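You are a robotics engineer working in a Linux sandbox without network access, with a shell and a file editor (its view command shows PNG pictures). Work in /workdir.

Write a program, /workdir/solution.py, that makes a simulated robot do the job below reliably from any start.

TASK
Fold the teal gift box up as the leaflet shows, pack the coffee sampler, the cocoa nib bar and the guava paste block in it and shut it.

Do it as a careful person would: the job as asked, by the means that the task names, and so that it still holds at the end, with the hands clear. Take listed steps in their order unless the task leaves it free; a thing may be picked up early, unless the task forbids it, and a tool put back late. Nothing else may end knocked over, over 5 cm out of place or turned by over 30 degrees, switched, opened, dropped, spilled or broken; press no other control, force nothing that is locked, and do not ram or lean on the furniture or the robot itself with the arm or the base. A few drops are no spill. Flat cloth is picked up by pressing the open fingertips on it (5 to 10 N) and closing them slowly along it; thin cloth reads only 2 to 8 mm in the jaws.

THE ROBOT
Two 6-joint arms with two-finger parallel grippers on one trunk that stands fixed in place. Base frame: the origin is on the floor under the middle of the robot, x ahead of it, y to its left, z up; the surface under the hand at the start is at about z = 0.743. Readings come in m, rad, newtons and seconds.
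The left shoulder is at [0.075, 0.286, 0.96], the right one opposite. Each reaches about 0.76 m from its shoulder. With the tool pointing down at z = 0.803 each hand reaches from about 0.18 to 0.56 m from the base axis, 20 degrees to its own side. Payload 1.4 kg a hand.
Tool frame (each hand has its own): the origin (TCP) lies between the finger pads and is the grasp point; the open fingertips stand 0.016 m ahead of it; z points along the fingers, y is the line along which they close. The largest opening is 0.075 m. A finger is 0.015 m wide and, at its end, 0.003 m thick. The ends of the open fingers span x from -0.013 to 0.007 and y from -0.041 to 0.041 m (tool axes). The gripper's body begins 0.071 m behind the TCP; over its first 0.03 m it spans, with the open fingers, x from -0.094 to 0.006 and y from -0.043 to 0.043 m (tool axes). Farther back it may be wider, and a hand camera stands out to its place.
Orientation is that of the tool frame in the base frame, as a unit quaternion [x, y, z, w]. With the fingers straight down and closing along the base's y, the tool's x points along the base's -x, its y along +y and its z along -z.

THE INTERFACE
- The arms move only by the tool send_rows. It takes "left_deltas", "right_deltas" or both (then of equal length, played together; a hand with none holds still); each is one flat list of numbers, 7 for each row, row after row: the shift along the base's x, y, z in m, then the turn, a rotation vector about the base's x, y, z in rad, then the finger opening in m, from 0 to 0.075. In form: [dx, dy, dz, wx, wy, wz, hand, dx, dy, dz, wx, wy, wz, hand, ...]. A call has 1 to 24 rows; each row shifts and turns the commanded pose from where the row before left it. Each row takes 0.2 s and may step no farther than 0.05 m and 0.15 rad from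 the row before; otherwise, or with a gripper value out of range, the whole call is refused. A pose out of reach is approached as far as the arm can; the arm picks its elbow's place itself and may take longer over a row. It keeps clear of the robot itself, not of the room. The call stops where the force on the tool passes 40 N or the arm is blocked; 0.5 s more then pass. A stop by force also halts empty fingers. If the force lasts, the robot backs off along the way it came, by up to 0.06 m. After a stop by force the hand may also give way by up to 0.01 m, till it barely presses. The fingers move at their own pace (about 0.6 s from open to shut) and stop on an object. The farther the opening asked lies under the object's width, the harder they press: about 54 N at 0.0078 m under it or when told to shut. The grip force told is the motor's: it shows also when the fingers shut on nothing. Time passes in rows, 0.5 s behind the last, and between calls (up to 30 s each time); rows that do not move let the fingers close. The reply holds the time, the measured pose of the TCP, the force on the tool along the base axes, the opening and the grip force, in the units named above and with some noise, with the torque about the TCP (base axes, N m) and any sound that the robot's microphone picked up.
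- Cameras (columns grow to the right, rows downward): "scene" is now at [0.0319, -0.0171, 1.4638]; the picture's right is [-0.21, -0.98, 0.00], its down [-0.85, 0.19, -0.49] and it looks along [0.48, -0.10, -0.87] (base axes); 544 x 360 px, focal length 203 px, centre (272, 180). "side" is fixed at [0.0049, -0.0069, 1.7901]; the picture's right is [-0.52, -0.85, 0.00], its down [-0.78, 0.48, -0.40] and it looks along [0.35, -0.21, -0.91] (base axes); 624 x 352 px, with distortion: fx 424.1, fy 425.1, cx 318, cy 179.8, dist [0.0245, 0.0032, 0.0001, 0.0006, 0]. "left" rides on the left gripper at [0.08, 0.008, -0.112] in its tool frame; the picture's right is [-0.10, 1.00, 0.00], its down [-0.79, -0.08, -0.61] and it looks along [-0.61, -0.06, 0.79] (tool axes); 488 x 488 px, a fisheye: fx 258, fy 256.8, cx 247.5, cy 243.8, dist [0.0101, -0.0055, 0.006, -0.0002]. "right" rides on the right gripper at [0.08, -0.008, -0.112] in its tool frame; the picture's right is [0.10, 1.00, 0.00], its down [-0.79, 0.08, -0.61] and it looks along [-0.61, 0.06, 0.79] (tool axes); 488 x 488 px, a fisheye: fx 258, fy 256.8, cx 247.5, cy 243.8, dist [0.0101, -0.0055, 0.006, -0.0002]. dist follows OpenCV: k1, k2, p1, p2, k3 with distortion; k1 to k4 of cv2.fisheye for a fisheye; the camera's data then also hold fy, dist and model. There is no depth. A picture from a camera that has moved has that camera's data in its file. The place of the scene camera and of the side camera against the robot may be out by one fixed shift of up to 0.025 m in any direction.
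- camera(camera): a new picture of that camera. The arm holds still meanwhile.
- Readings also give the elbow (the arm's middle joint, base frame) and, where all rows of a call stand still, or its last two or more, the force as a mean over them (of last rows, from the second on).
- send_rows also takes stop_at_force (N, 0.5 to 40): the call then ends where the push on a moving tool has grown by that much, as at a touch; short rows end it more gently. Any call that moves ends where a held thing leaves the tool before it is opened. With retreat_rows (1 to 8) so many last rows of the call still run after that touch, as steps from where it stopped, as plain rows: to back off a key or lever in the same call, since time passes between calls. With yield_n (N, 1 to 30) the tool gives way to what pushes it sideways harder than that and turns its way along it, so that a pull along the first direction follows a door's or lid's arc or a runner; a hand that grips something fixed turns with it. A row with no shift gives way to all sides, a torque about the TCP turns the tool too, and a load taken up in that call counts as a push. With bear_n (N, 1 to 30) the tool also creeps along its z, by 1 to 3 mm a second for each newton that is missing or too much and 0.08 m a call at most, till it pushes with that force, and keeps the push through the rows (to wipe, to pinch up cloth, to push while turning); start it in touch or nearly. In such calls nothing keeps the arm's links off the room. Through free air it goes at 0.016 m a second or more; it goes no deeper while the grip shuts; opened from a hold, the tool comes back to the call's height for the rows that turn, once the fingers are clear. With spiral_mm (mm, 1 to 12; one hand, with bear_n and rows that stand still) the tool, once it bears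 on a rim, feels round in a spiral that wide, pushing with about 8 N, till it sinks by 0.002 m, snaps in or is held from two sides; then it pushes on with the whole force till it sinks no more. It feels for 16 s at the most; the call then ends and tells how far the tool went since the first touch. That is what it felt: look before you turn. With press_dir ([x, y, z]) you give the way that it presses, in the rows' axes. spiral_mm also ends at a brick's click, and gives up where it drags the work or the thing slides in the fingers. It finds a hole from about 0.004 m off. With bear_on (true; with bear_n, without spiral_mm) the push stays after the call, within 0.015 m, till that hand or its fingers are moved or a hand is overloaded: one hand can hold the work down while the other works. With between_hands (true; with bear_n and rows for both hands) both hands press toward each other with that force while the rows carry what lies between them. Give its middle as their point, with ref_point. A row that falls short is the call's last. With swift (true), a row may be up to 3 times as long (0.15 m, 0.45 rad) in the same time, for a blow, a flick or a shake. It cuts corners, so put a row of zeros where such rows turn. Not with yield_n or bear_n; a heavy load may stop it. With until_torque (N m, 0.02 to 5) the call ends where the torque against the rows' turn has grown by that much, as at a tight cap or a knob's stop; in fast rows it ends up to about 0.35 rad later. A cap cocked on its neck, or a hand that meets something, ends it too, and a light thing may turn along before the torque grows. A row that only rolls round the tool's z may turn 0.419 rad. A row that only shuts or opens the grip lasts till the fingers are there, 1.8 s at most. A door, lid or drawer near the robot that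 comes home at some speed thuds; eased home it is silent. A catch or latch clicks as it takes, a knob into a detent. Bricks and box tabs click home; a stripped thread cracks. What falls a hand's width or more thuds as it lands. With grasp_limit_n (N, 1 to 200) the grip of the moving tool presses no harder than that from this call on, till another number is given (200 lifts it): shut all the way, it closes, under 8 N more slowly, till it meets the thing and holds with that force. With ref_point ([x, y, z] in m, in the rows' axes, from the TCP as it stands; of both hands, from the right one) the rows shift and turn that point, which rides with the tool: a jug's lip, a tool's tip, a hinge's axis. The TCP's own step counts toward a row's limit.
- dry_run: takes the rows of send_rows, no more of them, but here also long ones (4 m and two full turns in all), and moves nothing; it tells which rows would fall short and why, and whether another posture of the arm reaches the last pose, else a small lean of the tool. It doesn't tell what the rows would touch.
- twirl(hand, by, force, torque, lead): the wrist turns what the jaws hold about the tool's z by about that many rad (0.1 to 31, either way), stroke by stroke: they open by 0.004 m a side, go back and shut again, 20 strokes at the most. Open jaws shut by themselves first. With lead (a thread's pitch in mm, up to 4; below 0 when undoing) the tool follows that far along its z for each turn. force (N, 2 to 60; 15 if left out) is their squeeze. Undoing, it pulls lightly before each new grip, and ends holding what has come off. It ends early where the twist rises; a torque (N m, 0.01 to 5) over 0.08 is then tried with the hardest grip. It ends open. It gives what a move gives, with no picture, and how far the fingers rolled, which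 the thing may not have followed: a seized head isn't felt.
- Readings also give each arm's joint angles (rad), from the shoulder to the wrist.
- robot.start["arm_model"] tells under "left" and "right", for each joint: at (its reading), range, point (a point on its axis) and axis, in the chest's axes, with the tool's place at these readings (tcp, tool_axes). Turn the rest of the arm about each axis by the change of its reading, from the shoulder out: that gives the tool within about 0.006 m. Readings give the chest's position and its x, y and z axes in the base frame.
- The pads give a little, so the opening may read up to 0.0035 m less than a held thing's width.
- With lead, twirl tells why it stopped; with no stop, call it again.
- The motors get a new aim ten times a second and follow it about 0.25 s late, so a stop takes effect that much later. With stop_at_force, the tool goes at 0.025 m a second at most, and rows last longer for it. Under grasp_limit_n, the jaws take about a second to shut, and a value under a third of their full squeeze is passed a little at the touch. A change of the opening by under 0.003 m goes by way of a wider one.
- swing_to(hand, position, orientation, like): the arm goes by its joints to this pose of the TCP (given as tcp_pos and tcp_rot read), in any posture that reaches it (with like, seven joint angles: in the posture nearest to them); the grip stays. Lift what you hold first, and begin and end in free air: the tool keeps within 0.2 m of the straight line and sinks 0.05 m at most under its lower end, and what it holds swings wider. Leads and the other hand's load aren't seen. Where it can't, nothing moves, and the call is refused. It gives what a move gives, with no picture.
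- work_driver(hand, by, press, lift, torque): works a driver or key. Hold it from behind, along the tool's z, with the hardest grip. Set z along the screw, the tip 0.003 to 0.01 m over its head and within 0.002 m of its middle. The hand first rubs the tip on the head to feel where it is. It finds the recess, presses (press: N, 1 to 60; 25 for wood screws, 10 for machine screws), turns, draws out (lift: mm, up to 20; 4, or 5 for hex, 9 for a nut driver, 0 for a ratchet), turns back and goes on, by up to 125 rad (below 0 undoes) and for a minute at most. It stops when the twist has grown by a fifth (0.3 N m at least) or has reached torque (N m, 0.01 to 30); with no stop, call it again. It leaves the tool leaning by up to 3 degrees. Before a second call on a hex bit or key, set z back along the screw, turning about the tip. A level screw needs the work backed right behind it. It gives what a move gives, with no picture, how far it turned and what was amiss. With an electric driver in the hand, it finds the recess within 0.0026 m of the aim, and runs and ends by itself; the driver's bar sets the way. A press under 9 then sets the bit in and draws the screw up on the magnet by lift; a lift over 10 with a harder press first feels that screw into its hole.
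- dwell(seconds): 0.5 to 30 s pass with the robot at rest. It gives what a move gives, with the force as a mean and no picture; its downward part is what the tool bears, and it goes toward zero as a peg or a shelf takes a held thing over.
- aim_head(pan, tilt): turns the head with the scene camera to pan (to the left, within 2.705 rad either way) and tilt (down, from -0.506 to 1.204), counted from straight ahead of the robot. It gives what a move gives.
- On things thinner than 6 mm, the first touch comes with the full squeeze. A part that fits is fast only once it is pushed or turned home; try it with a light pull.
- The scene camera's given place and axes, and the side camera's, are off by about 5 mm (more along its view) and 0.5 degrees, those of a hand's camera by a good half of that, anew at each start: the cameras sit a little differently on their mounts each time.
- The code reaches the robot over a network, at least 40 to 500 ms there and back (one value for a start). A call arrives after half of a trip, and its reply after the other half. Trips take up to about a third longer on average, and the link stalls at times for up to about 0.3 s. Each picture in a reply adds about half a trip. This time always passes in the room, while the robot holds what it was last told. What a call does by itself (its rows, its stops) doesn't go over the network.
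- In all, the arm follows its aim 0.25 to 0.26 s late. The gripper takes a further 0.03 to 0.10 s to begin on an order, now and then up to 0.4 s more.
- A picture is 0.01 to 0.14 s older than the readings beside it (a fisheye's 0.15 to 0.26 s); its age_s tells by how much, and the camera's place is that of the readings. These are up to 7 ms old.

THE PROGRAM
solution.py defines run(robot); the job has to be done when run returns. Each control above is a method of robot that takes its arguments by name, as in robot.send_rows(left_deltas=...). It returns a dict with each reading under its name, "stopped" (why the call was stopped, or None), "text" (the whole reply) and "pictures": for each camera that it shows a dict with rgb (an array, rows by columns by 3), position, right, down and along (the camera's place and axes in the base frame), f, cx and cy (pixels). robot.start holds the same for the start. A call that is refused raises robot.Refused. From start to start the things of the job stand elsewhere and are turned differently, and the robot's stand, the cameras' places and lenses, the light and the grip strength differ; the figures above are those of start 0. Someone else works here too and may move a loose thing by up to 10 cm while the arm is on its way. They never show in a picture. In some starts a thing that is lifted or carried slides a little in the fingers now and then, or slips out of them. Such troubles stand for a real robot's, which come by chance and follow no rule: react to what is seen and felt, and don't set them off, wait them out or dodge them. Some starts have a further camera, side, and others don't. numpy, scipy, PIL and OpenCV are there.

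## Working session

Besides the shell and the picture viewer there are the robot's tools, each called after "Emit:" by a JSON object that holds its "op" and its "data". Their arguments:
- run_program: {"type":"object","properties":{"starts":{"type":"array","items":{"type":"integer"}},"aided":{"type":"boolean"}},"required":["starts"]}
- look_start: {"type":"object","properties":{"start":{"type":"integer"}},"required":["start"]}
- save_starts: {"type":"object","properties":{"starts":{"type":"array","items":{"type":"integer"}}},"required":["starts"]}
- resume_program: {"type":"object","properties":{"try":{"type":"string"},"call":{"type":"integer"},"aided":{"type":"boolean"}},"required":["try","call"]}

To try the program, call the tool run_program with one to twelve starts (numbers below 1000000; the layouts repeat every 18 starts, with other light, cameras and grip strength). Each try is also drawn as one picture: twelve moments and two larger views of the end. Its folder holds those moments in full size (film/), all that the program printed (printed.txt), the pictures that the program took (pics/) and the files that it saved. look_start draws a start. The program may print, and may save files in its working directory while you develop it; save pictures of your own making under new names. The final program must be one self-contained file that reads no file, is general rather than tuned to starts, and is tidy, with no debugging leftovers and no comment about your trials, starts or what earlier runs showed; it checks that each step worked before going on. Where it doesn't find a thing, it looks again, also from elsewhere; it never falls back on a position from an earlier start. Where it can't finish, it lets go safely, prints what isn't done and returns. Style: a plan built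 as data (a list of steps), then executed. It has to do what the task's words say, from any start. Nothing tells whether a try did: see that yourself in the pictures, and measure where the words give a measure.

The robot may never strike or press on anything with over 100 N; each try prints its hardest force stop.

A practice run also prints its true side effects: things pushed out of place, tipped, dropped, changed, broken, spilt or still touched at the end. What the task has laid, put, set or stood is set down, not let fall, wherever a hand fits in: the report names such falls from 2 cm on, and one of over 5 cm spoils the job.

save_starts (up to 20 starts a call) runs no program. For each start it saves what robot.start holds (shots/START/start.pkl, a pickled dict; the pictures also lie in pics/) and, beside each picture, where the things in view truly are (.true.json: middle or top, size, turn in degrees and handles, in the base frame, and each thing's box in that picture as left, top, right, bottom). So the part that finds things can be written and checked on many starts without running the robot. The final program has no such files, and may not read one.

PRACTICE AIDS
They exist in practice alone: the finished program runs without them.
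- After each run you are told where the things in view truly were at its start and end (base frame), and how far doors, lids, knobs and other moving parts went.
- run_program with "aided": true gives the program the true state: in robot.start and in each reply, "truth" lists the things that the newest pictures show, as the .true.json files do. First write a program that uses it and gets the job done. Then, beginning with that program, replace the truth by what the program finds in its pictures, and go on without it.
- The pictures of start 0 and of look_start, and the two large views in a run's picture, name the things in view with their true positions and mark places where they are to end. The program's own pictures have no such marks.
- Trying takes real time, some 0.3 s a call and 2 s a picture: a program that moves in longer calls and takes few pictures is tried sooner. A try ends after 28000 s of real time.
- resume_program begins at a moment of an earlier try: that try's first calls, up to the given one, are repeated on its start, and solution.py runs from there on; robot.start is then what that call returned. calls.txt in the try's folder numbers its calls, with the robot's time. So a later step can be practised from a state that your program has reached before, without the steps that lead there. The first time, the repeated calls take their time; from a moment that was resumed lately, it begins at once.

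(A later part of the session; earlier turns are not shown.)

```bash
cd /workdir; ls; wc -l src/*; cat src/a_core.py
```

```text
__pycache__
dev
geo.py
pics
runs
shots
solution.py
src
start0
summ.py
  297 src/a_core.py
  295 src/b_see.py
   85 src/bb_things.py
  164 src/c_job.py
  172 src/d1_goods.py
  363 src/d2_walls.py
  144 src/d3_lid.py
  117 src/e_plan.py
 1637 total
import re
from collections import namedtuple
from functools import partial
from itertools import product

import cv2
import numpy as np
from scipy.spatial.transform import Rotation

# Lengths are in mm and the angles of poses and creases in degrees, except inside the arm model.
HANDS = ('left', 'right')
SIDE = {'left': -1, 'right': 1}
OTHER = {'left': 'right', 'right': 'left'}
TABLE = 743.0


class Trouble(Exception):
    """A step did not work out."""


# ---------------------------------------------------------------- rotations

def turn(w):
    return cv2.Rodrigues(np.asarray(w, float))[0]


def turn_of(R):
    return Rotation.from_matrix(R).as_rotvec()


def rot_x(deg):
    return turn([np.radians(deg), 0, 0])


def rot_y(deg):
    return turn([0, np.radians(deg), 0])


def rot_z(deg):
    return turn([0, 0, np.radians(deg)])


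def wrap(deg):
    return (deg + 180) % 360 - 180


def sin(deg):
    return np.sin(np.radians(deg))


def cos(deg):
    return np.cos(np.radians(deg))


def ramp(x, xs, **lists):
    return {key: np.interp(x, xs, ys) for key, ys in lists.items()}


# ---------------------------------------------------------------- the arms

DOWN = np.diag([-1.0, 1, -1])
FLANGE = np.array([[0, 0, 1.0], [0, 1, 0], [-1, 0, 0]])
UPPER_ARM, FOREARM, WRIST = 264.0, np.array([245.0, 0, 60]), 74.1
TCP = np.array([44, 0, 166.3])
LIMITS = np.array([[-2.58, 3.02], [-1.535, 2.059], [0.035, 3.054],
                   [-1.535, 1.535], [0.035, 3.106], [-2.059, 2.059]])
STIFFNESS = np.array([80, 80, 80, 10, 10, 10]) * 1e3      # N mm / rad
STICTION = np.array([4, 12, 9, 7, 7, 4]) * 1e-3           # rad


def arm_foot(hand):
    return np.array([60, -300 * SIDE[hand], 960.0])


def forward(hand, q):
    """The tool's place and axes, and a point and the axis of each joint."""
    s, foot = SIDE[hand], arm_foot(hand)
    R1 = turn([0, 0, s * q[0]])
    shoulder = foot + 20 * R1[:, 0]
    R2 = R1 @ turn([0, q[1], 0])
    elbow = shoulder + UPPER_ARM * R2[:, 2]
    R3 = R2 @ turn([0, q[2] - np.pi / 2, 0])
    bend = elbow + R3 @ FOREARM
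    R4 = R3 @ turn([0, q[3], 0])
    wrist = bend + WRIST * R4[:, 0]
    R5 = R4 @ turn([0, 0, -s * (q[4] - np.pi / 2)])
    R = R5 @ turn([s * q[5], 0, 0]) @ FLANGE
    points = np.array([foot, shoulder, elbow, bend, wrist, wrist])
    axes = np.array([[0, 0, s], R1[:, 1], R1[:, 1], R1[:, 1], -s * R4[:, 2], s * R5[:, 0]])
    return wrist + R @ TCP, R, points, axes


def inverse(hand, p, R):
    """Joint angles for a tool pose, and how far they are from the nearest limit."""
    s = SIDE[hand]
    wrist = p - R @ TCP - arm_foot(hand)
    bearing = np.arctan2(wrist[1], wrist[0])
    R1 = turn([0, 0, bearing])
    z = R1.T @ R[:, 2]
    swing = np.arcsin(np.clip(z[1], -1, 1))
    pitch = np.arctan2(-z[2], z[0])
    pitch += 2 * np.pi * (pitch < -1.5)
    u = np.hypot(wrist[0], wrist[1]) - 20 - WRIST * np.cos(pitch)
    v = wrist[2] + WRIST * np.sin(pitch)
    fore = np.linalg.norm(FOREARM)
    c = (u * u + v * v - UPPER_ARM ** 2 - fore ** 2) / (2 * UPPER_ARM * fore)
    e = np.arccos(np.clip(c, -1, 1))
    q2 = np.arctan2(u, v) - np.arctan2(fore * np.sin(e), UPPER_ARM + fore * np.cos(e))
    q3 = e + np.arctan2(FOREARM[2], FOREARM[0])
    rest = (R1 @ turn([0, pitch, 0]) @ turn([0, 0, swing])).T @ R @ FLANGE.T
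    q = np.array([s * bearing, q2, q3, pitch - q2 - q3 + np.pi / 2, np.pi / 2 - s * swing,
                  s * np.arctan2(rest[2, 1], rest[1, 1])])
    return q, min((q - LIMITS[:, 0]).min(), (LIMITS[:, 1] - q).min(), 3 * (1 - c))


def weight_torques(hand, q):
    """Rough torques (N m) of the arm's own weight about its joints."""
    p, R, points, axes = forward(hand, q)
    lumps = [((points[1] + points[2]) / 2, 1.0, 1), (points[2], 0.4, 1), ((points[2] + points[3]) / 2, 0.7, 2),
             (points[3], 0.4, 2), (points[4], 0.4, 3), (p - R @ [30, 0, 110], 0.7, 5)]
    return sum((np.cross(at - points, [0, 0, -9.81e-3 * kg]) * axes).sum(1) * (np.arange(6) <= last)
               for at, kg, last in lumps)


# The parts of an arm's error vector, with their usual values and spreads.
ZEROS, SAG, FOOT_SHIFT, FOOT_TILT, EYE_SHIFT, EYE_TILT = (slice(a, b) for a, b in (
    (0, 6), (6, 9), (9, 12), (12, 15), (15, 18), (18, 21)))
SCALE = 21
ARM_USUAL = np.r_[[0] * 6, [0.0015] * 3, [0] * 3, 0, -0.01, 0, [0] * 6, -0.007]
ARM_SPREAD = np.r_[[0.012] * 3, 0.035, 0.035, 0.06, [0.001] * 3, [6] * 3, [0.008] * 3, [2.5] * 3, [0.005] * 3, 0.004]


def joint_errors(errors, torques):
    return errors[ZEROS] + np.r_[0, errors[SAG] * torques[1:4], 0, 0]


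def true_pose(hand, q, errors, torques):
    p, R = forward(hand, q + joint_errors(errors, torques))[:2]
    tilt, foot = turn(errors[FOOT_TILT]), arm_foot(hand)
    return tilt @ (p - foot) * (1 + errors[SCALE]) + foot + errors[FOOT_SHIFT], tilt @ R


def joints_for(hand, p, R, errors):
    """The joint readings at which the tool truly has this pose, and their margin to the limits."""
    tilt, foot = turn(errors[FOOT_TILT]), arm_foot(hand)
    q, margin = inverse(hand, tilt.T @ (p - foot - errors[FOOT_SHIFT]) / (1 + errors[SCALE]) + foot, tilt.T @ R)
    q = q - joint_errors(errors, weight_torques(hand, q))
    return q, min(margin + 0.05, (q - LIMITS[:, 0]).min(), (LIMITS[:, 1] - q).min())


# A waypoint: the TCP's place and axes, the opening, the force to exert and its point in tool axes.
Way = namedtuple('Way', 'p R grip push point', defaults=(np.zeros(3), np.zeros(3)))


def fingertip(opening, finger):
    """A fingertip in tool axes; finger is +1 or -1 along the tool's y, or 0 for the middle."""
    return np.array([-2.5, finger * opening / 2, 16])


# The corners of a hand's camera, body and wrist, in tool axes.
HAND_CORNERS = np.array([(x, s * y, z) for x, y, z in ((106, 25, -100), (106, 25, -140), (-94, 43, -60), (-94, 43, -100),
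                                                       (6, 43, -70), (-84, 40, -180), (-4, 40, -180)) for s in (1, -1)])


def room_to_stand(way):
    """How far the hand stays in front of the robot's own stand."""
    x, _, z = (way.p + HAND_CORNERS @ way.R.T).T
    return (x - np.interp(z, [930, 1000], [160, 140])).min()


class Arms:
    """Moves the hands through waypoints, allowing for the arms' errors, stiction and softness."""

    def __init__(self, robot):
        self.robot = robot
        self.reply = dict(robot.start)
        self.errors = {h: ARM_USUAL for h in HANDS}
        self.sent, self.joints, self.slack, self.way = {}, {}, {}, {}
        self.trim = {h: np.zeros(3) for h in HANDS}
        self.heard = 0
        for h in HANDS:
            self.restart(h, min(self.opening(h), 75))

    def reading(self, hand):
        return (np.array(self.reply[hand + '_tcp_pos']) * 1e3,
                Rotation.from_quat(self.reply[hand + '_tcp_rot']).as_matrix())

    def opening(self, hand):
        return self.reply[hand + '_grip_width'] * 1e3

    def pose(self, hand):
        q = inverse(hand, *self.reading(hand))[0]
        return true_pose(hand, q, self.errors[hand], weight_torques(hand, q))

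    def restart(self, hand, grip):
        self.sent[hand] = self.reading(hand)
        self.joints[hand] = inverse(hand, *self.sent[hand])[0]
        self.slack[hand] = np.zeros(6)
        self.way[hand] = Way(*self.pose(hand), grip)

    def margin(self, hand, *ways):
        """How far the joints stay from their limits at these waypoints, and the hand from the stand (rad or dm)."""
        return min(min(joints_for(hand, way.p, way.R, self.errors[hand])[1], room_to_stand(way) / 100) for way in ways)

    def eased(self, hand, way):
        """A waypoint, with the hand tilted a little about its fingertip if that brings it within reach."""
        for _ in range(6):
            if self.margin(hand, way) > 0.03:
                break
            tilts = [turn(0.035 * sign * axis) @ way.R for axis in np.eye(3) for sign in (1, -1)]
            way = max((way._replace(R=R, p=way.p + (way.R - R) @ way.point) for R in tilts), key=partial(self.margin, hand))
        return way

    def rows(self, hand, ways):
        (p, R), rows = self.sent[hand], []
        for way in ways:
            self.trim[hand] *= np.exp(-np.linalg.norm(way.p - self.way[hand].p) / 150)
            self.way[hand] = way
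            q = joints_for(hand, way.p + self.trim[hand], way.R, self.errors[hand])[0]
            self.slack[hand] = np.clip(self.slack[hand] + 10 * (q - self.joints[hand]), -STICTION, STICTION)
            self.joints[hand] = q
            tcp, axes_now, points, axes = forward(hand, q)
            give = np.cross(axes, tcp + axes_now @ way.point - points) @ way.push / STIFFNESS
            aim = np.clip(q + self.slack[hand] + give, LIMITS[:, 0] + 0.01, LIMITS[:, 1] - 0.01)
            p_next, R_next = forward(hand, aim)[:2]
            shift, spin = p_next - p, turn_of(R_next @ R.T)
            share = min(1, 49 / (np.linalg.norm(shift) + 1e-9), 0.149 / (np.linalg.norm(spin) + 1e-9))
            rows += [*(shift * share / 1e3), *(spin * share), np.clip(way.grip, 0, 75) / 1e3]
            p, R = p + shift * share, turn(spin * share) @ R
        self.sent[hand] = (p, R)
        return [float(x) for x in rows]

    def move(self, paths, step=30, carrying=False, **options):
        """Plays {hand: waypoints}, the hands' n-th waypoints together."""
        dense = {h: [self.way[h]] for h in paths}
        for i in range(max(map(len, paths.values()))):
            ends = {h: (dense[h][-1], self.eased(h, path[min(i, len(path) - 1)])) for h, path in paths.items()}
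            n = 1 + int(max(max(np.linalg.norm(b.p - a.p) / step, np.linalg.norm(turn_of(b.R @ a.R.T)) / min(0.11, step / 150),
                                np.linalg.norm(b.push - a.push) / 8) for a, b in ends.values()))
            for h, (a, b) in ends.items():
                spin = turn_of(b.R @ a.R.T)
                dense[h] += [Way(a.p + (b.p - a.p) * t, turn(spin * t) @ a.R, b.grip,
                                 a.push + (b.push - a.push) * t, a.point + (b.point - a.point) * t)
                             for t in np.arange(1, n + 1) / n]
        for h in paths:
            note_margin(self, h, dense[h][1:])  #D
            if self.margin(h, *dense[h][1:]) < min(self.margin(h, dense[h][0]), 0) - 0.03:
                raise Trouble(f'the {h} hand cannot reach')
        dense = {h: ways[1:] for h, ways in dense.items()}
        while dense[h]:
            self.reply = self.robot.send_rows(**{h + '_deltas': self.rows(h, dense[h][:24]) for h in dense}, **options)
            self.heard += self.reply['text'].count('click')
            stop, done = self.reply['stopped'], 24
            short = [h for h in dense if h + ' hand out of reach' in self.reply['text']]
            if stop or short:
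                dense = {**{h: [self.way[h]] * len(dense[[*dense][0]]) for h in HANDS}, **dense}
                for h in HANDS if stop else short:
                    self.restart(h, self.way[h].grip)
                if short or carrying or 'left the tool' not in stop:
                    raise Trouble(stop or f'the {short[0]} hand fell short')
                done = int(re.search(r'row (\d+)', self.reply['text'])[1])
            dense = {h: ways[done:] for h, ways in dense.items()}

    def swing(self, goals, **options):
        """Takes {hand: waypoint} through free air, turning each joint evenly."""
        paths = {}
        for h, goal in goals.items():
            first, last = (joints_for(h, way.p, way.R, self.errors[h])[0] for way in (self.way[h], self.eased(h, goal)))
            paths[h] = [Way(*true_pose(h, q, self.errors[h], weight_torques(h, q)), goal.grip)
                        for q in np.linspace(first, last, 5)[1:-1]] + [goal]
        self.move(paths, step=45, **options)

    def miss(self, hand, way):
        """From where a waypoint's fingertip is to where it should be."""
        p, R = self.pose(hand)
        return way.p + way.R @ way.point - p - R @ way.point

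    def correct(self, *hands, most=15):
        """Adds what the hands now miss their waypoints by to their later aims."""
        for h in hands:
            self.trim[h] = np.clip(self.trim[h] + self.miss(h, self.way[h]), -most, most)

    def forget(self):
        for h in HANDS:
            self.trim[h] = np.zeros(3)

    def settle(self, *hands, within=1.5, most=15):
        """Aims further until the hands have got to their last waypoints."""
        for _ in range(3):
            if max(np.linalg.norm(self.miss(h, self.way[h])) for h in hands) < within:
                break
            self.correct(*hands, most=most)
            self.move({h: [self.way[h]] for h in hands})

    def wait(self, seconds):
        self.reply = self.robot.dwell(seconds=seconds)
        self.heard += self.reply['text'].count('click')
```

```bash
cd /workdir; cat src/c_job.py src/e_plan.py
```

```text
# ---------------------------------------------------------------- the job

def berth(x):
    """The place straight ahead at which the box faces the robot."""
    return np.array([x, 0, -90.0])


def offset(place, goal):
    return np.r_[goal[:2] - place[:2], wrap(goal[2] - place[2])]


def drawn_back(way, mm):
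    return way._replace(p=way.p - way.R[:, 2] * mm, push=np.zeros(3))


class Job:
    """What is known about the things on the table, and moves in the box's terms."""

    def __init__(self, robot):
        self.robot = robot
        self.arms = Arms(robot)
        self.sight = Sight(self.arms)
        self.goods = {}             # where each good was last seen: x, y and turn
        self.table_views = []
        self.leaflet = None         # how far ahead it stands
        self.measured = False
        self.clicked = set()        # the sides whose tabs are home

    def way(self, hand, X, Y, Z, lean=0, roll=0, nod=0, yaw=0, gap=0, finger=0, push=(0, 0, 0), grip=None,
            place=None, floor=0):
        """A waypoint for a fingertip in the box's frame, with X counted towards the hand's own side.

        At roll 0 the fingers close along X, at roll 90 along Y; finger +1 is the outer or the far one.
        With lean the wrist goes to the hand's own side, with nod away from the lid.
        """
        s = SIDE[hand]
        origin, B = frame(self.sight.place if place is None else place)
        R = B @ rot_z(s * yaw) @ rot_x(nod) @ rot_y(s * lean) @ rot_z(90 + s * roll) @ DOWN
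        point = fingertip(gap, -s * finger)
        p = origin + B @ [s * X, Y, Z] - R @ point
        lowest = p[2] + R[2] @ fingertip(0, 0) - np.abs(R[2, :2]) @ [6.5, gap / 2 + 2]
        p[2] += max(TABLE + floor - lowest, 0)
        return Way(p, R, gap if grip is None else grip, B @ np.multiply(push, [s, 1, 1]), point)

    def behind(self, hand, panel, spot, folds, force=0, off=4.5, **how):
        """A waypoint for a fingertip on the outer face of a panel, at a spot of the flat blank, pushing it."""
        mirror = np.array([SIDE[hand], 1, 1])
        R, t = folded({**self.sight.folds, **folds})[panel]
        return self.way(hand, *(mirror * (R @ (mirror * [*spot, -off]) + t)), push=mirror * R[:, 2] * force, **how)

    def tip(self, hand, finger=0):
        """Where a fingertip is, in the terms of way()."""
        s = SIDE[hand]
        (origin, B), (p, R) = frame(self.sight.place), self.arms.pose(hand)
        return B.T @ (p + R @ fingertip(self.arms.opening(hand), -s * finger) - origin) * [s, 1, 1]

    def go(self, hand, *ways, **options):
        self.arms.move({hand: ways}, **options)

    def both(self, at, *specs, **options):
        """Both hands through the waypoints at(hand, *spec)."""
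        self.arms.move({h: [at(h, *spec) for spec in specs] for h in HANDS}, **options)

    def hover(self, hands, X=270, Y=-30, Z=180, **how):
        """Swings open hands to a pose in the air beside the box."""
        x, y, _ = self.sight.place
        place = (np.clip(x, 330, 430), np.clip(y, -50, 50), -90)
        self.arms.swing({h: self.way(h, X, Y, Z, **{'gap': 75, 'place': place, 'roll': 20, **how}) for h in hands})

    def let_go(self):
        """Opens the hands where they are and takes them back, up and out of the work, each as far as it can go."""
        arms = self.arms
        arms.forget()
        for h in HANDS:
            arms.restart(h, min(arms.opening(h) + 28, 75))
        for leg, h in product(('open', 'back', 'up', 'out', 'rest'), HANDS):
            way = arms.way[h]
            low = way.p[2] < TABLE + 190
            shift = {'back': low * (np.array([0, 0, 20]) - 60 * way.R[:, 2]), 'up': [0, 0, max(TABLE + 170 - way.p[2], 0)],
                     'out': [0, -SIDE[h] * np.clip(250 + SIDE[h] * (way.p[1] - self.sight.place[1]), 0, 200), 0]}.get(leg, 0)
            goals = [way._replace(p=way.p + shift + [ahead, 0, 0]) for ahead in (0, 25, -25, 50, -50, 90, -90)]
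            try:
                if leg == 'open':
                    self.go(h, *[way] * 4, grasp_limit_n=200)
                elif leg == 'rest':
                    self.hover([h], 300, -20, 170)
                else:
                    self.go(h, max(goals, key=lambda goal: min(arms.margin(h, goal), 0.1)), step=20)
            except (Trouble, self.robot.Refused) as trouble:
                print(f'  trouble while letting go: {trouble}')

    def look(self, before, loose, spread):
        """Finds the box's shape anew, from what it is thought to be and from what it was before."""
        sight = self.sight
        if not self.measured:
            self.hover(HANDS, 300, -20, 170)
            self.find_blank()
            return
        self.hover(HANDS, 165, -10, 170, lean=25, roll=80)
        views = [sight.take(h) for h in HANDS]
        fast = {f'{h} {part}': 90 for h in self.clicked for part in ('outer', 'top', 'inner', 'front ear', 'back ear')}
        sight.expect(fast)
        self.hover(HANDS, 300, -20, 170)
        views.append(sight.take('scene'))
        for wider in (False, True):
            sight.doubt(30, 12, {name: 25 if wider or name in loose else spread for name in FOLDS if name not in fast})
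            starts = [sight.shape.copy(), np.r_[before[:3], [fast.get(name, a) for name, a in zip(FOLDS, before[3:])]]]
            if wider:
                starts += [starts[0] + np.r_[80 * cos(a), 80 * sin(a), np.zeros(17)] for a in range(0, 360, 90)]
            fits = sight.fit(views, sight.search(views, starts), (5, 4, 3, 3))
            compare(self)  #D
            if fits:
                return
        raise Trouble('the box is not to be made out')

    def find_blank(self):
        """Finds the flat blank anywhere on the table."""
        for pan in (0, 0.5, -0.5):
            self.robot.aim_head(pan=pan, tilt=1.05)
            view = self.sight.take('scene')
            match, self.sight.place[:] = search_blank(view)
            self.sight.doubt(25, 4, {})
            if match > 0.4 and self.sight.fit([view], self.sight.shape, (8, 8, 7, 7, 4, 3), learn=True):
                log('match', round(match, 2)); compare(self)  #D
                return view
        raise Trouble('the blank is not in sight')

    def calibrate(self, poses, place):
        """Learns the arms' errors from pictures of the flat blank, taken in various postures."""
        for at, how in poses:
            self.arms.move({h: [self.way(h, *at, gap=75, place=place, **how)] for h in HANDS}, step=45)
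            for h in HANDS:
                ok = self.sight.fit([self.sight.take(h)], self.sight.shape, (35, 25, 15, 8, 5, 3, 3), learn=True)
                log('  cal', h, ok, self.sight.note)  #D

    def spot(self, view, name, around, reach, level=0, border=3):
        """Notes a good's place if the view shows it, and tells how well it matched."""
        score, middle, angle = find_good(view, name, np.r_[around[:2], TABLE + level + GOODS[name].size[2]], reach, border=border)
        log('  spot', name[:5], round(score, 2), middle[:2].round(), angle, true_good(self, name))  #D
        if score > 0.8:
            self.goods[name] = np.r_[middle[:2], angle]
        return score

    def survey(self, names):
        """Looks over the table from one pose after another, till these goods have been seen clearly."""
        best = dict.fromkeys(names, (0.8, None))
        self.table_views = []
        for X, Y, Z, roll in ((330, 30, 220, 80), (230, 0, 220, 80), (450, 30, 220, 80), (330, -60, 200, 0), (330, 120, 180, 20)):
            self.hover(HANDS, X, Y, Z, roll=roll, nod=8, place=berth(370))
            views = [self.sight.take(camera) for camera in (*HANDS, 'scene')]
            self.table_views += views
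            for name, view in product(names, views):
                score, middle, angle = find_good(view, name, np.array([420, view.at[1] * 0.8, TABLE + GOODS[name].size[2]]),
                                                 650 if view is views[2] else 380)
                best[name] = max(best[name], (score, np.r_[middle[:2], angle]), key=lambda match: match[0])
            log('survey', [(n[:5], round(s, 2), p is not None and p.round(), true_good(self, n)) for n, (s, p) in best.items()])  #D
            if len(self.table_views) > 3 and all(score > 0.86 for score, _ in best.values()):
                break
        for name, (_, place) in best.items():
            self.goods.pop(name, None)
            if place is not None:
                self.goods[name] = place


# ---------------------------------------------------------------- the plan

HIGH_POSES = [((130, -20, 150), dict(lean=10)), ((110, 40, 110), dict(lean=25, roll=70))]
LOW_POSES = [((110, -40, 130), dict(lean=5)), ((170, 0, 50), dict(lean=-10)), ((90, -60, 60), dict(lean=20, roll=90)),
             ((120, 90, 60), dict(lean=35, nod=15))]


def get_bearings(job):
    """Finds the blank, the leaflet and the goods, and learns the arms' errors."""
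    job.hover(HANDS, 290, 0, 200, roll=0, place=berth(300))
    job.find_blank()
    job.calibrate(HIGH_POSES + LOW_POSES[1:], berth(np.clip(job.sight.place[0], 320, 400)))
    gauge(job)  #D
    job.survey(list(GOODS))
    job.robot.aim_head(pan=0, tilt=1.05)
    job.leaflet = np.median([find_leaflet(view) for view in job.table_views[2::3] + [job.find_blank()]])
    log('leaflet', job.leaflet, [find_leaflet(view) for view in job.table_views])  #D


def slide_blank(job):
    drag(job, next_stroke(job, job.sight.place))


def blank_in_place(job):
    return (np.abs(offset(job.sight.place, next_stroke(job, job.sight.place))) < [12, 20, 5]).all()


def take_measure(job):
    job.calibrate(LOW_POSES, job.sight.place.copy())
    gauge(job)  #D
    job.measured = True


def folds_over(angle, *names):
    return lambda job: all(job.sight.folds[name] > angle for name in names)


# A step: what it is for, its action, the test of its result, how often it may be tried, the creases that it
# changes (None: the box needs no new look) and where the box has to stand for it.
Step = namedtuple('Step', 'aim act done tries creases stand', defaults=(3, None, None))

# Where the box has to stand: its distance from the robot, and by how much its x, y and turn may be off.
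FOR_FRONT, FOR_BACK = (350, (16, 25, 7)), (328, (32, 25, 7))
FOR_SIDES, FOR_LID = (415, (18, 25, 7)), (347, (10, 10, 3))
WINGS = ('left wing', 'right wing')

PLAN = [
    Step('find the things on the table', get_bearings, lambda job: job.leaflet and len(job.goods) == len(GOODS)),
    *[Step(f'lay the {name} ready', partial(set_aside, name=name), partial(lies_ready, name=name), 4) for name in GOODS],
    Step('slide the blank in front of the robot', slide_blank, blank_in_place, 20, []),
    Step('measure the blank', take_measure, lambda job: job.measured),
    *[Step(f'start the {hand} side flap', partial(start_side_flap, hand=hand), folds_over(11, f'{hand} inner'), 8,
           [f'{hand} inner']) for hand in ('left', 'right')],
    Step('start the back wall', start_back, folds_over(20, 'back'), 12, ['back']),
    Step('start the front wall', start_front, folds_over(42, 'front'), 12, ['front'], FOR_FRONT),
    Step('fold the front wall up', front_wall, folds_over(76, 'front'), 3, ['front'], FOR_FRONT),
    Step('fold the back wall up', back_wall, folds_over(68, 'back'), 3, ['back', 'lid'], FOR_BACK),
    *[Step(f'fold the {hand} {wall} ear in', partial(fold, hand=hand), folds_over(70, f'{hand} {wall} ear'), 4,
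           [f'{hand} {wall} ear', wall], FOR_SIDES) for wall, fold in (('back', back_ear), ('front', front_ear)) for hand in HANDS],
    *[Step(f'roll the {hand} side wall over the ears', partial(side_wall, hand=hand), lambda job, hand=hand: hand in job.clicked, 3,
           [f'{hand} {part}' for part in ('outer', 'top', 'inner')] + ['front', 'back'], FOR_SIDES) for hand in ('right', 'left')],
    *[Step(f'pack the {name}', partial(pack, name=name), partial(is_packed, name=name), 4, [], (385, (55, 35, 12))) for name in GOODS],
    Step('fold the tuck', fold_tuck, folds_over(62, 'tuck'), 3, ['tuck'], FOR_LID),
    Step('start the wings', start_wings, folds_over(35, *WINGS), 3, WINGS, FOR_LID),
    Step('fold the wings in', fold_wings, folds_over(86, *WINGS), 3, WINGS, FOR_LID),
    Step('shut the lid', shut, folds_over(84, 'lid'), 4, ['lid', 'tuck'], FOR_LID)]


def attempt(job, action, creases):
    """Runs an action, gets out of any trouble and looks at the box again."""
    before, spread = job.sight.shape.copy(), 3
    try:
        action(job)
    except (Trouble, job.robot.Refused) as trouble:
        print(f'  trouble: {trouble}')
        in_trouble(job, trouble)  #D
        job.let_go()
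        spread = 12
    if creases is not None:
        job.look(before, creases, spread)


def bring_box(job, distance, leeway):
    """Moves the box until it stands square at this distance."""
    goal = berth(distance)
    for _ in range(3):
        if (np.abs(offset(job.sight.place, goal)) < leeway).all():
            break
        log('-- bring', goal)  #D
        means = carry_by_sides if len(job.clicked) == 2 else carry_by_front if job.sight.folds['front'] > 70 else drag
        attempt(job, partial(means, goal=goal), [])


def perform(job, step):
    for _ in range(step.tries):
        if step.done(job):
            break
        announce(job, step)  #D
        if step.stand:
            bring_box(job, *step.stand)
        attempt(job, step.act, step.creases)
    if not step.done(job):
        raise Trouble(f'it did not work in {step.tries} tries')


def run(robot):
    job = Job(robot)
    for index, step in enumerate(PLAN):
        try:
            perform(job, step)
        except Trouble as trouble:
            job.let_go()
            print(f'Stopped at "{step.aim}": {trouble}. Not done:', '; '.join(later.aim for later in PLAN[index:]))
            return
    print('The box is folded, packed and shut.')
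```

```bash
cd /workdir; cat src/d2_walls.py
```

```text
# ---------------------------------------------------------------- moving the box

def next_stroke(job, place):
    """Where one more stroke takes the flat blank on its way to the first working place."""
    change = offset(place, berth(np.clip(job.leaflet - 325, 300, 350)))
    goal = place + change / max(1, abs(change[2]) / 45, np.linalg.norm(change[:2]) / 130)
    goal[0] = min(goal[0], max(job.leaflet - 20 - (CARD.points @ rot_z(goal[2])[0, :2]).max(), 300))
    return goal


def drag(job, goal, press=10):
    """Both hands press on the card and slide it to a new place."""
    start = job.sight.place.copy()
    change = offset(start, goal)

    def spot(hand, t):
        return start[:2] + 1.1 * change[:2] * t + rot_z(change[2] * (t - 0.5))[:2, :2] @ [0, -SIDE[hand] * 100]

    def at(hand, t, Z, force=0, pull=0, floor=0):
        x, y = spot(hand, t)
        along = spot(hand, t + 0.01) - (x, y)
        way = job.way(hand, 0, 0, Z, nod=np.interp(x, [210, 300, 450, 600], [-30, 0, 0, 30]), lean=8, place=(x, y, -90), floor=floor)
        return way._replace(push=np.r_[along / (np.linalg.norm(along) + 1e-9) * force * pull, -force])

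    job.arms.swing({h: at(h, 0, 110) for h in HANDS})
    job.both(at, (0, 12), step=45)
    job.both(at, (0, -1, 0, 0, -9), (0, 3, press), step=10)
    job.both(at, *[(t, 3, press, 0.35) for t in np.linspace(0, 1, 5)], step=12)
    job.arms.settle(*HANDS, within=4)
    job.both(at, (1, 3, press))
    job.sight.place[:] = start + change
    job.arms.forget()
    job.both(at, (1, 6), (1, 20), (1, 110))


def on_front_wall(job, hand, grip=0, out=0, press=0, angle=None, place=None):
    a = angle or job.sight.folds['front']
    way = job.way(hand, 42, -61.5 - 38 * cos(a), 1.5 + 38 * sin(a), lean=36, roll=90, nod=90 - a, grip=grip, place=place)
    return drawn_back(way, out)._replace(push=np.array([0, 0, -press]))


def take_front_wall(job, hand):
    at = partial(on_front_wall, job, hand)
    job.arms.swing({hand: at(45, 120)})
    job.go(hand, at(45, 50))
    job.arms.settle(hand, within=2)
    job.go(hand, at(45), step=15)
    job.arms.settle(hand)
    job.go(hand, *[at()] * 4, grasp_limit_n=200)
    rep(job, 'front wall', hand)  #D
    if not 0.8 < job.arms.opening(hand) < 7:
        raise Trouble('the hand missed the front wall')


def carry_by_front(job, goal, hand='left'):
    """One hand takes the front wall and slides the box to a new place."""
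    at = partial(on_front_wall, job, hand)
    take_front_wall(job, hand)
    job.go(hand, at(0, 2), at(0, 2, place=goal), at(place=goal), step=10)
    job.sight.place[:] = goal
    job.arms.settle(hand, within=3)
    job.go(hand, *[at(40)] * 3, at(40, 100), step=15)


def on_side_wall(job, hand, grip=0, press=0, up=0, place=None):
    return job.way(hand, 94.5, 10 - up * 0.6, 28 + up, nod=32, grip=grip, push=(0, 0, -press), place=place)


def take_side_walls(job, *hands):
    def move(*specs, **options):
        job.arms.move({h: [on_side_wall(job, h, *spec) for spec in specs] for h in hands}, **options)

    move((50, 0, 80), (50, 0, 50))
    job.arms.settle(*hands, within=3)
    move((50,), step=15)
    move(*[()] * 5, grasp_limit_n=25)


def carry_by_sides(job, goal):
    """Both hands take the finished side walls and slide the box to a new place."""
    take_side_walls(job, *HANDS)
    job.both(partial(on_side_wall, job), (0, 0, 2), (0, 0, 2, goal), (0, 0, 0, goal), step=10)
    job.sight.place[:] = goal
    job.arms.settle(*HANDS, within=3)
    job.both(partial(on_side_wall, job), *[(45,)] * 3, (45, 0, 80), step=15)


# ---------------------------------------------------------------- the first creases

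def pinch(job, hand, X, Y, axis, sign, most, length, now, hold=9, meanwhile=None, **how):
    """Raises a flap that lies low: one fingertip pins the card behind the crease, the other takes the flap's edge.

    The hand then tilts about the first fingertip, by up to most degrees of lean or nod (axis).
    """
    span, press, level = 7 + length * cos(now), np.interp(now, [4, 18], [20, 12]), -3.2

    def at(Z, press=0, tilt=level, gap=75, grip=None, out=0):
        return job.way(hand, X + out, Y, Z, gap=gap, grip=grip, push=(0, 0, -press), floor=-9, **{axis: sign * tilt}, **how)

    rise = next((n for n in range(int(most), 0, -2) if job.arms.margin(hand, at(3, 0, n, span)) > 0.1), 0)
    job.go(hand, at(90), at(25))
    job.go(hand, at(9), step=10)
    job.arms.settle(hand)
    job.go(hand, at(-1), at(-1), at(3, press), step=10)
    rep(job, 'land', hand, how['finger'])  #D
    grip = span - 15
    job.go(hand, *[at(3, press, level, span, grip)] * 4, grasp_limit_n=15)
    gap = job.arms.opening(hand)
    rep(job, f'shut {span:.0f}', hand, how['finger'])  #D
    job.go(hand, at(3, press, 8, gap, grip), at(3, 10, rise, gap - 3, grip), step=10 if now > 8 else 30)
    rep(job, f'risen {rise}', hand, how['finger'])  #D
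    if now > 22 and sign < 0:
        gap, grip = grip - 8, grip - 12
        job.go(hand, *[at(3, 10, rise, gap, grip)] * 2)
    if meanwhile:
        meanwhile(now + rise - 8)
        low, out = rise, [at(10, 0, rise, out=25), at(28, 0, rise, out=65), at(80, 0, rise * 0.6, out=90)]
    else:
        job.arms.wait(hold)
        low = max(rise - 0.4 * (now + rise) - 2, 0)
        out = [drawn_back(at(28, 0, low), 30), at(110, 0, low * 0.4)]
    job.go(hand, at(3, 10, low, gap, grip), step=10)
    job.go(hand, at(3, 10, low, (gap + 75) / 2), *[at(3, 10, low)] * 2, at(4, 0, low), *out, grasp_limit_n=200)
    job.arms.forget()
    return 0.6 * (now + rise - 8)


def start_side_flap(job, hand):
    """Bends the end of a side flap up a little, so that a finger gets under it later."""
    job.hover([OTHER[hand]])
    name = f'{hand} inner'
    job.sight.expect({name: pinch(job, hand, 160, 0, 'lean', -1, 42, 63, max(job.sight.folds[name], 0), hold=1, finger=-1)})


def start_back(job):
    now = max(job.sight.folds['back'], 0)
    job.hover(['left'])
    job.sight.expect({'back': pinch(job, 'right', 118, 53.5, 'nod', 1, min(56, 78 - now), 62, now, roll=90, finger=-1)})


def start_front(job):
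    now = max(job.sight.folds['front'], 0)
    job.hover(['right'])
    job.sight.expect({'front': pinch(job, 'left', 62, -54.5, 'nod', -1, 44, 64, now, roll=90, finger=1)})


# ---------------------------------------------------------------- the front and back walls

def front_wall(job, top=149):
    """Grips the front wall and folds it far over, so that it springs back to upright."""
    hand, near = 'left', berth(332)

    def at(a, grip=0, r=35, out=0, press=0, place=None):
        return job.way(hand, 55 + max(r - 60, 0) * 0.3, -61.5 - r * cos(a) - out * sin(a), 1.5 + r * sin(a) - out * cos(a),
                       lean=42, roll=90, nod=90 - a, grip=grip, push=(0, 0, -press), place=place)

    now = job.sight.folds['front']
    first = min(now + 30, 88)
    out = np.interp(now, [58, 80], [12, 0])
    job.hover(['right'])
    job.go(hand, at(90, 75, 120, 25), at(first, 75, 85, out), at(first, 75, 42, out), step=20)
    job.arms.settle(hand)
    job.go(hand, at(first, 50, 42, out), at(first, 25, 40, out / 2), *[at(first, 0, 36)] * 2, grasp_limit_n=200)
    rep(job, 'grip', hand)  #D
    job.go(hand, at(90, r=46), at(90, r=46, place=near), step=15)
    job.sight.place[:] = near
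    job.arms.settle(hand)
    job.go(hand, *[at(90, r=32)] * 2, step=5)
    r = np.clip(job.tip(hand)[2] - 1, 30, 46)
    job.arms.forget()
    job.go(hand, *[at(a, r=r, press=(a - 90) / 8) for a in (105, 120, 135, top)])
    rep(job, 'over', hand)  #D
    job.sight.expect({'front': 86})
    job.arms.wait(10)
    job.go(hand, *[at(a, r=r) for a in (135, 120, 105, 88)])
    job.go(hand, *[at(88, 45, r)] * 3, at(88, 45, 110))


def back_wall(job, top=148):
    """Both hands grip the back wall by its ears and fold it far over."""
    far, now = berth(410), job.sight.folds['back']

    def at(hand, a, grip=0, out=0, press=0, up=0, place=None):
        r = 43 + up + max(out - 50, 0) * 0.5
        return job.way(hand, 133 + out, 61.5 + r * cos(a), 1.5 + r * sin(a) + np.interp(a, [70, 90], [0, 1]),
                       lean=52, roll=90, nod=a - 90, grip=grip, push=(0, 0, -press), place=place)

    def take(a):
        job.go('left', at('left', a, 75, 45), at('left', a, 75), step=15)
        job.go('left', *[at('left', a)] * 2, grasp_limit_n=200)
        rep(job, f'take {a:.0f}', 'left')  #D

    job.go('left', job.way('left', 220, -20, 150, lean=40, roll=90, gap=75), at('left', 80, 75, 100))
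    if now < 55:
        pinch(job, 'right', 118, 53.5, 'nod', 1, min(52, 90 - now), 62, now, meanwhile=take, roll=90, finger=-1)
    else:
        take(min(now + 10, 88))
    job.arms.move({'left': [at('left', 88)],
                   'right': [job.way('right', 230, 20, 110, lean=30, roll=90, gap=75), at('right', 88, 75, 100)]})
    job.go('right', at('right', 88, 75), step=15)
    job.go('right', *[at('right', 88)] * 2, grasp_limit_n=200)
    job.go('left', *[at('left', 88, 25)] * 3, *[at('left', 88)] * 4)
    rep(job, 'both', 'right')  #D
    job.both(at, (88, 0, 0, 0, 3), (88, 0, 0, 0, 3, far), step=15)
    job.sight.place[:] = far
    job.both(at, *[(a, 0, 0, (a - 88) / 30) for a in (105, 120, 135, top)])
    rep(job, 'over', 'right')  #D
    job.sight.expect({'back': 80})
    job.arms.wait(10)
    job.both(at, (130,), (115,), (100,), (86,))
    job.both(at, *[(86, 50)] * 3, (86, 50, 70))


# ---------------------------------------------------------------- the ears

ENDS = {'back': 1, 'front': -1}

# The strokes that fold an ear: the ear's angles along each, and the hand's tilts at them.
# The first stroke on a back ear brings it forward, so that the hand stays clear of the wing above it.
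EAR_STROKES = {
    'back': [([-18, 25, 72], dict(lean=[52, 55, 56], nod=[8, 8, 14], roll=[0, 0, 0])),
             ([15, 55, 100, 115, 130, 142], dict(lean=[46, 47, 46, 40, 30, 30], nod=[28, 24, 22, 30, 30, 30], roll=[80] * 6))],
    'front': [([-20, 25, 55, 80, 100, 115, 130, 140], dict(
        lean=[34, 35, 46, 48, 48, 48, 46, 42], nod=[20, 28, 22, 12, 3, 0, 0, -5], roll=[80, 80, 80, 80, 80, 75, 62, 60]))]}


def fold_ear(job, hand, wall):
    """A fingertip pushes an ear far in, so that it springs back to a right angle."""
    name, end = f'{hand} {wall} ear', ENDS[wall]

    def at(a, force=1, r=44, high=None, off=6):
        high = high or np.interp(a, [0, 75, 150], [21, 28, 15])
        return job.behind(hand, name, (95 + r, end * (61.5 + high)), {name: a}, force * max(a, 0) / 45, off, **ramp(a, angles, **tilts))

    for angles, tilts in EAR_STROKES[wall]:
        first, top = angles[0], angles[-1]
        job.arms.swing({hand: at(first, 0, 100, 95, 9)})
        job.go(hand, at(first, 0, 75, 28, 9), at(first, 0, 44, 22, 9), step=20)
        job.go(hand, *map(at, np.linspace(first + 20, top, 9)), step=10)
        job.arms.settle(hand, within=4, most=8)
        rep(job, f'{wall} top', hand)  #D
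        job.sight.expect({name: 0.61 * top})
        job.arms.wait(10 if top > 90 else 2)
        job.arms.trim[hand] *= 0.3
        rest = 0.5 * top
        job.go(hand, *[at(a, (a - rest) / (top - rest), high=20) for a in np.linspace(top - 10, rest, 4)], step=12)
        job.go(hand, drawn_back(at(rest, 0, 50, 25, 15), 90))


def back_ear(job, hand):
    """Folds a back ear in while the other hand holds the base down."""
    other = OTHER[hand]

    def pin(Z, press=0, floor=3):
        return job.way(other, 45 + max(Z, 0) * 0.3, -max(Z, 0) * sin(10), Z, lean=32, roll=90, nod=10, floor=floor,
                       push=(0, 0, -press))

    job.hover([hand])
    job.go(other, pin(110), pin(20))
    job.go(other, *[pin(-9, 0, -1)] * 2, pin(0, 14), step=10)
    fold_ear(job, hand, 'back')
    job.go(other, pin(0), pin(30), pin(110))


def front_ear(job, hand):
    """Folds a front ear in while the other hand holds the wall, leaning out so that the ear clears the floor."""
    other = OTHER[hand]
    hold = partial(on_front_wall, job, other)
    job.hover([hand])
    take_front_wall(job, other)
    job.sight.expect({'front': 83})
    job.go(other, hold(press=3), step=8)
    fold_ear(job, hand, 'front')
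    job.sight.expect({'front': 87})
    job.go(other, hold(), *[hold(40)] * 3, hold(40, 100), step=15)


# ---------------------------------------------------------------- the side walls

def square_walls(job):
    """Draws the front and back walls upright by two ears. The left hand keeps hold of its ear."""
    walls = {'left': 'back', 'right': 'front'}

    def at(hand, grip=50, up=0, a=None, press=0):
        end, a = ENDS[walls[hand]], a or job.sight.folds[walls[hand]]
        Y, Z = 61.5 + 24 * cos(a) - 40 * sin(a), 1.5 + 24 * sin(a) + 40 * cos(a)
        nod = (40 if end > 0 else 22) - end * (90 - a)
        return job.way(hand, 94, end * Y - up * sin(nod) * 0.6, Z + up, nod=nod, grip=grip, push=(0, 0, -press))

    job.both(at, (50, 90), (50, 45))
    job.arms.settle(*HANDS)
    job.both(at, (50,), step=15)
    job.arms.settle(*HANDS)
    job.both(at, *[(0,)] * 4, grasp_limit_n=200)
    job.both(at, (0, 0, 91, 3), (0, 0, 92, 6), step=8)
    rep(job, 'square', 'left'); rep(job, 'square', 'right')  #D
    job.go('right', *[at('right', 40, 0, 90)] * 3, at('right', 40, 70, 90))


def roll_over(job, hand):
    """One finger lifts a side flap and rolls it over the ears; the other keeps the outer wall upright."""
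    def at(t, off=4, **own):
        how = {**ramp(t, range(8), outer=[0, 25, 55, 85, 90, 90, 90, 90], bend=[0, 32, 42, 52, 62, 95, 125, 150],
                      nod=[12, 20, 25, 25, 25, 25, 25, 25], lean=[56, 50, 32, 15, 12, 3, 0, 0],
                      gap=[0, 0, 0, 0, 44, 48, 44, 34], force=[0, 1, 1.5, 2, 2.5, 3, 3, 2],
                      spot=[212, 212, 204, 194, 194, 200, 208, 216]), **own}
        bend = how.pop('bend')
        folds = {f'{hand} outer': how.pop('outer'), f'{hand} top': max(bend - 50, bend / 4), f'{hand} inner': min(50, bend * 0.75)}
        return job.behind(hand, f'{hand} inner', (how.pop('spot'), -5), folds, off=off, finger=-1, floor=8, **how)

    job.go(hand, at(0, -90, spot=255), at(0, -20, spot=250))
    job.go(hand, at(0, -3, spot=245), at(0, -3), step=10)
    rep(job, 'under', hand, -1)  #D
    job.go(hand, *[at(t) for t in np.arange(0.5, 4.1, 0.5)], step=8)
    rep(job, 'roll4', hand, -1)  #D
    job.go(hand, *[at(t) for t in np.arange(4.5, 7.1, 0.5)], step=8)
    job.sight.expect({f'{hand} outer': 75, f'{hand} top': 60, f'{hand} inner': 75})
    job.arms.wait(4)
    rep(job, 'roll7', hand, -1)  #D


def press_home(job, hand):
    """Squeezes a rolled wall and presses it down with the palm till its tabs click."""
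    def at(Z, grip, press=0):
        return job.way(hand, 94.5, 22, Z, nod=45, grip=grip, push=(0, 0, -press))

    def astride(gap, Y=22, nod=45):
        return job.way(hand, 100 + (gap - 10) / 6, Y, 24, nod=nod, gap=gap, finger=1)

    heard = job.arms.heard
    job.go(hand, astride(32, 10, 35), step=8)
    for _ in range(3):
        job.go(hand, astride(26), step=8)
        job.go(hand, astride(18), *[at(24, 0)] * 7, grasp_limit_n=200)
        tab(job, 'squeezed', hand)  #D
        if not 4.5 < job.arms.opening(hand) < 15:
            raise Trouble(f'the {hand} side flap did not roll over')
        for press, squeeze in ((10, 18), (18, 18), (20, 12), (22, 8), (22, 4)):
            job.go(hand, *[at(15, 0, press)] * 3, step=8, grasp_limit_n=squeeze)
            tab(job, f'palm{press}', hand)  #D
        job.go(hand, *[at(15, 26, press)] * 3, at(18, 26, 3), grasp_limit_n=200)
        tab(job, 'open', hand)  #D
        if job.arms.heard > heard:
            job.clicked.add(hand)
            break


def side_wall(job, hand):
    """Rolls one side wall over the ears while the other hand holds the box."""
    other = OTHER[hand]
    if other in job.clicked:
        take_side_walls(job, other)
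        job.go(other, on_side_wall(job, other, press=4))
    else:
        square_walls(job)
    roll_over(job, hand)
    press_home(job, hand)
    for h in (hand, other):
        way = drawn_back(job.arms.way[h], 0)._replace(grip=40 if other in job.clicked or hand in job.clicked else 75)
        job.go(h, way, way, way, drawn_back(way, 90), step=15)
    job.sight.expect({'front': 89, 'back': 84})
```

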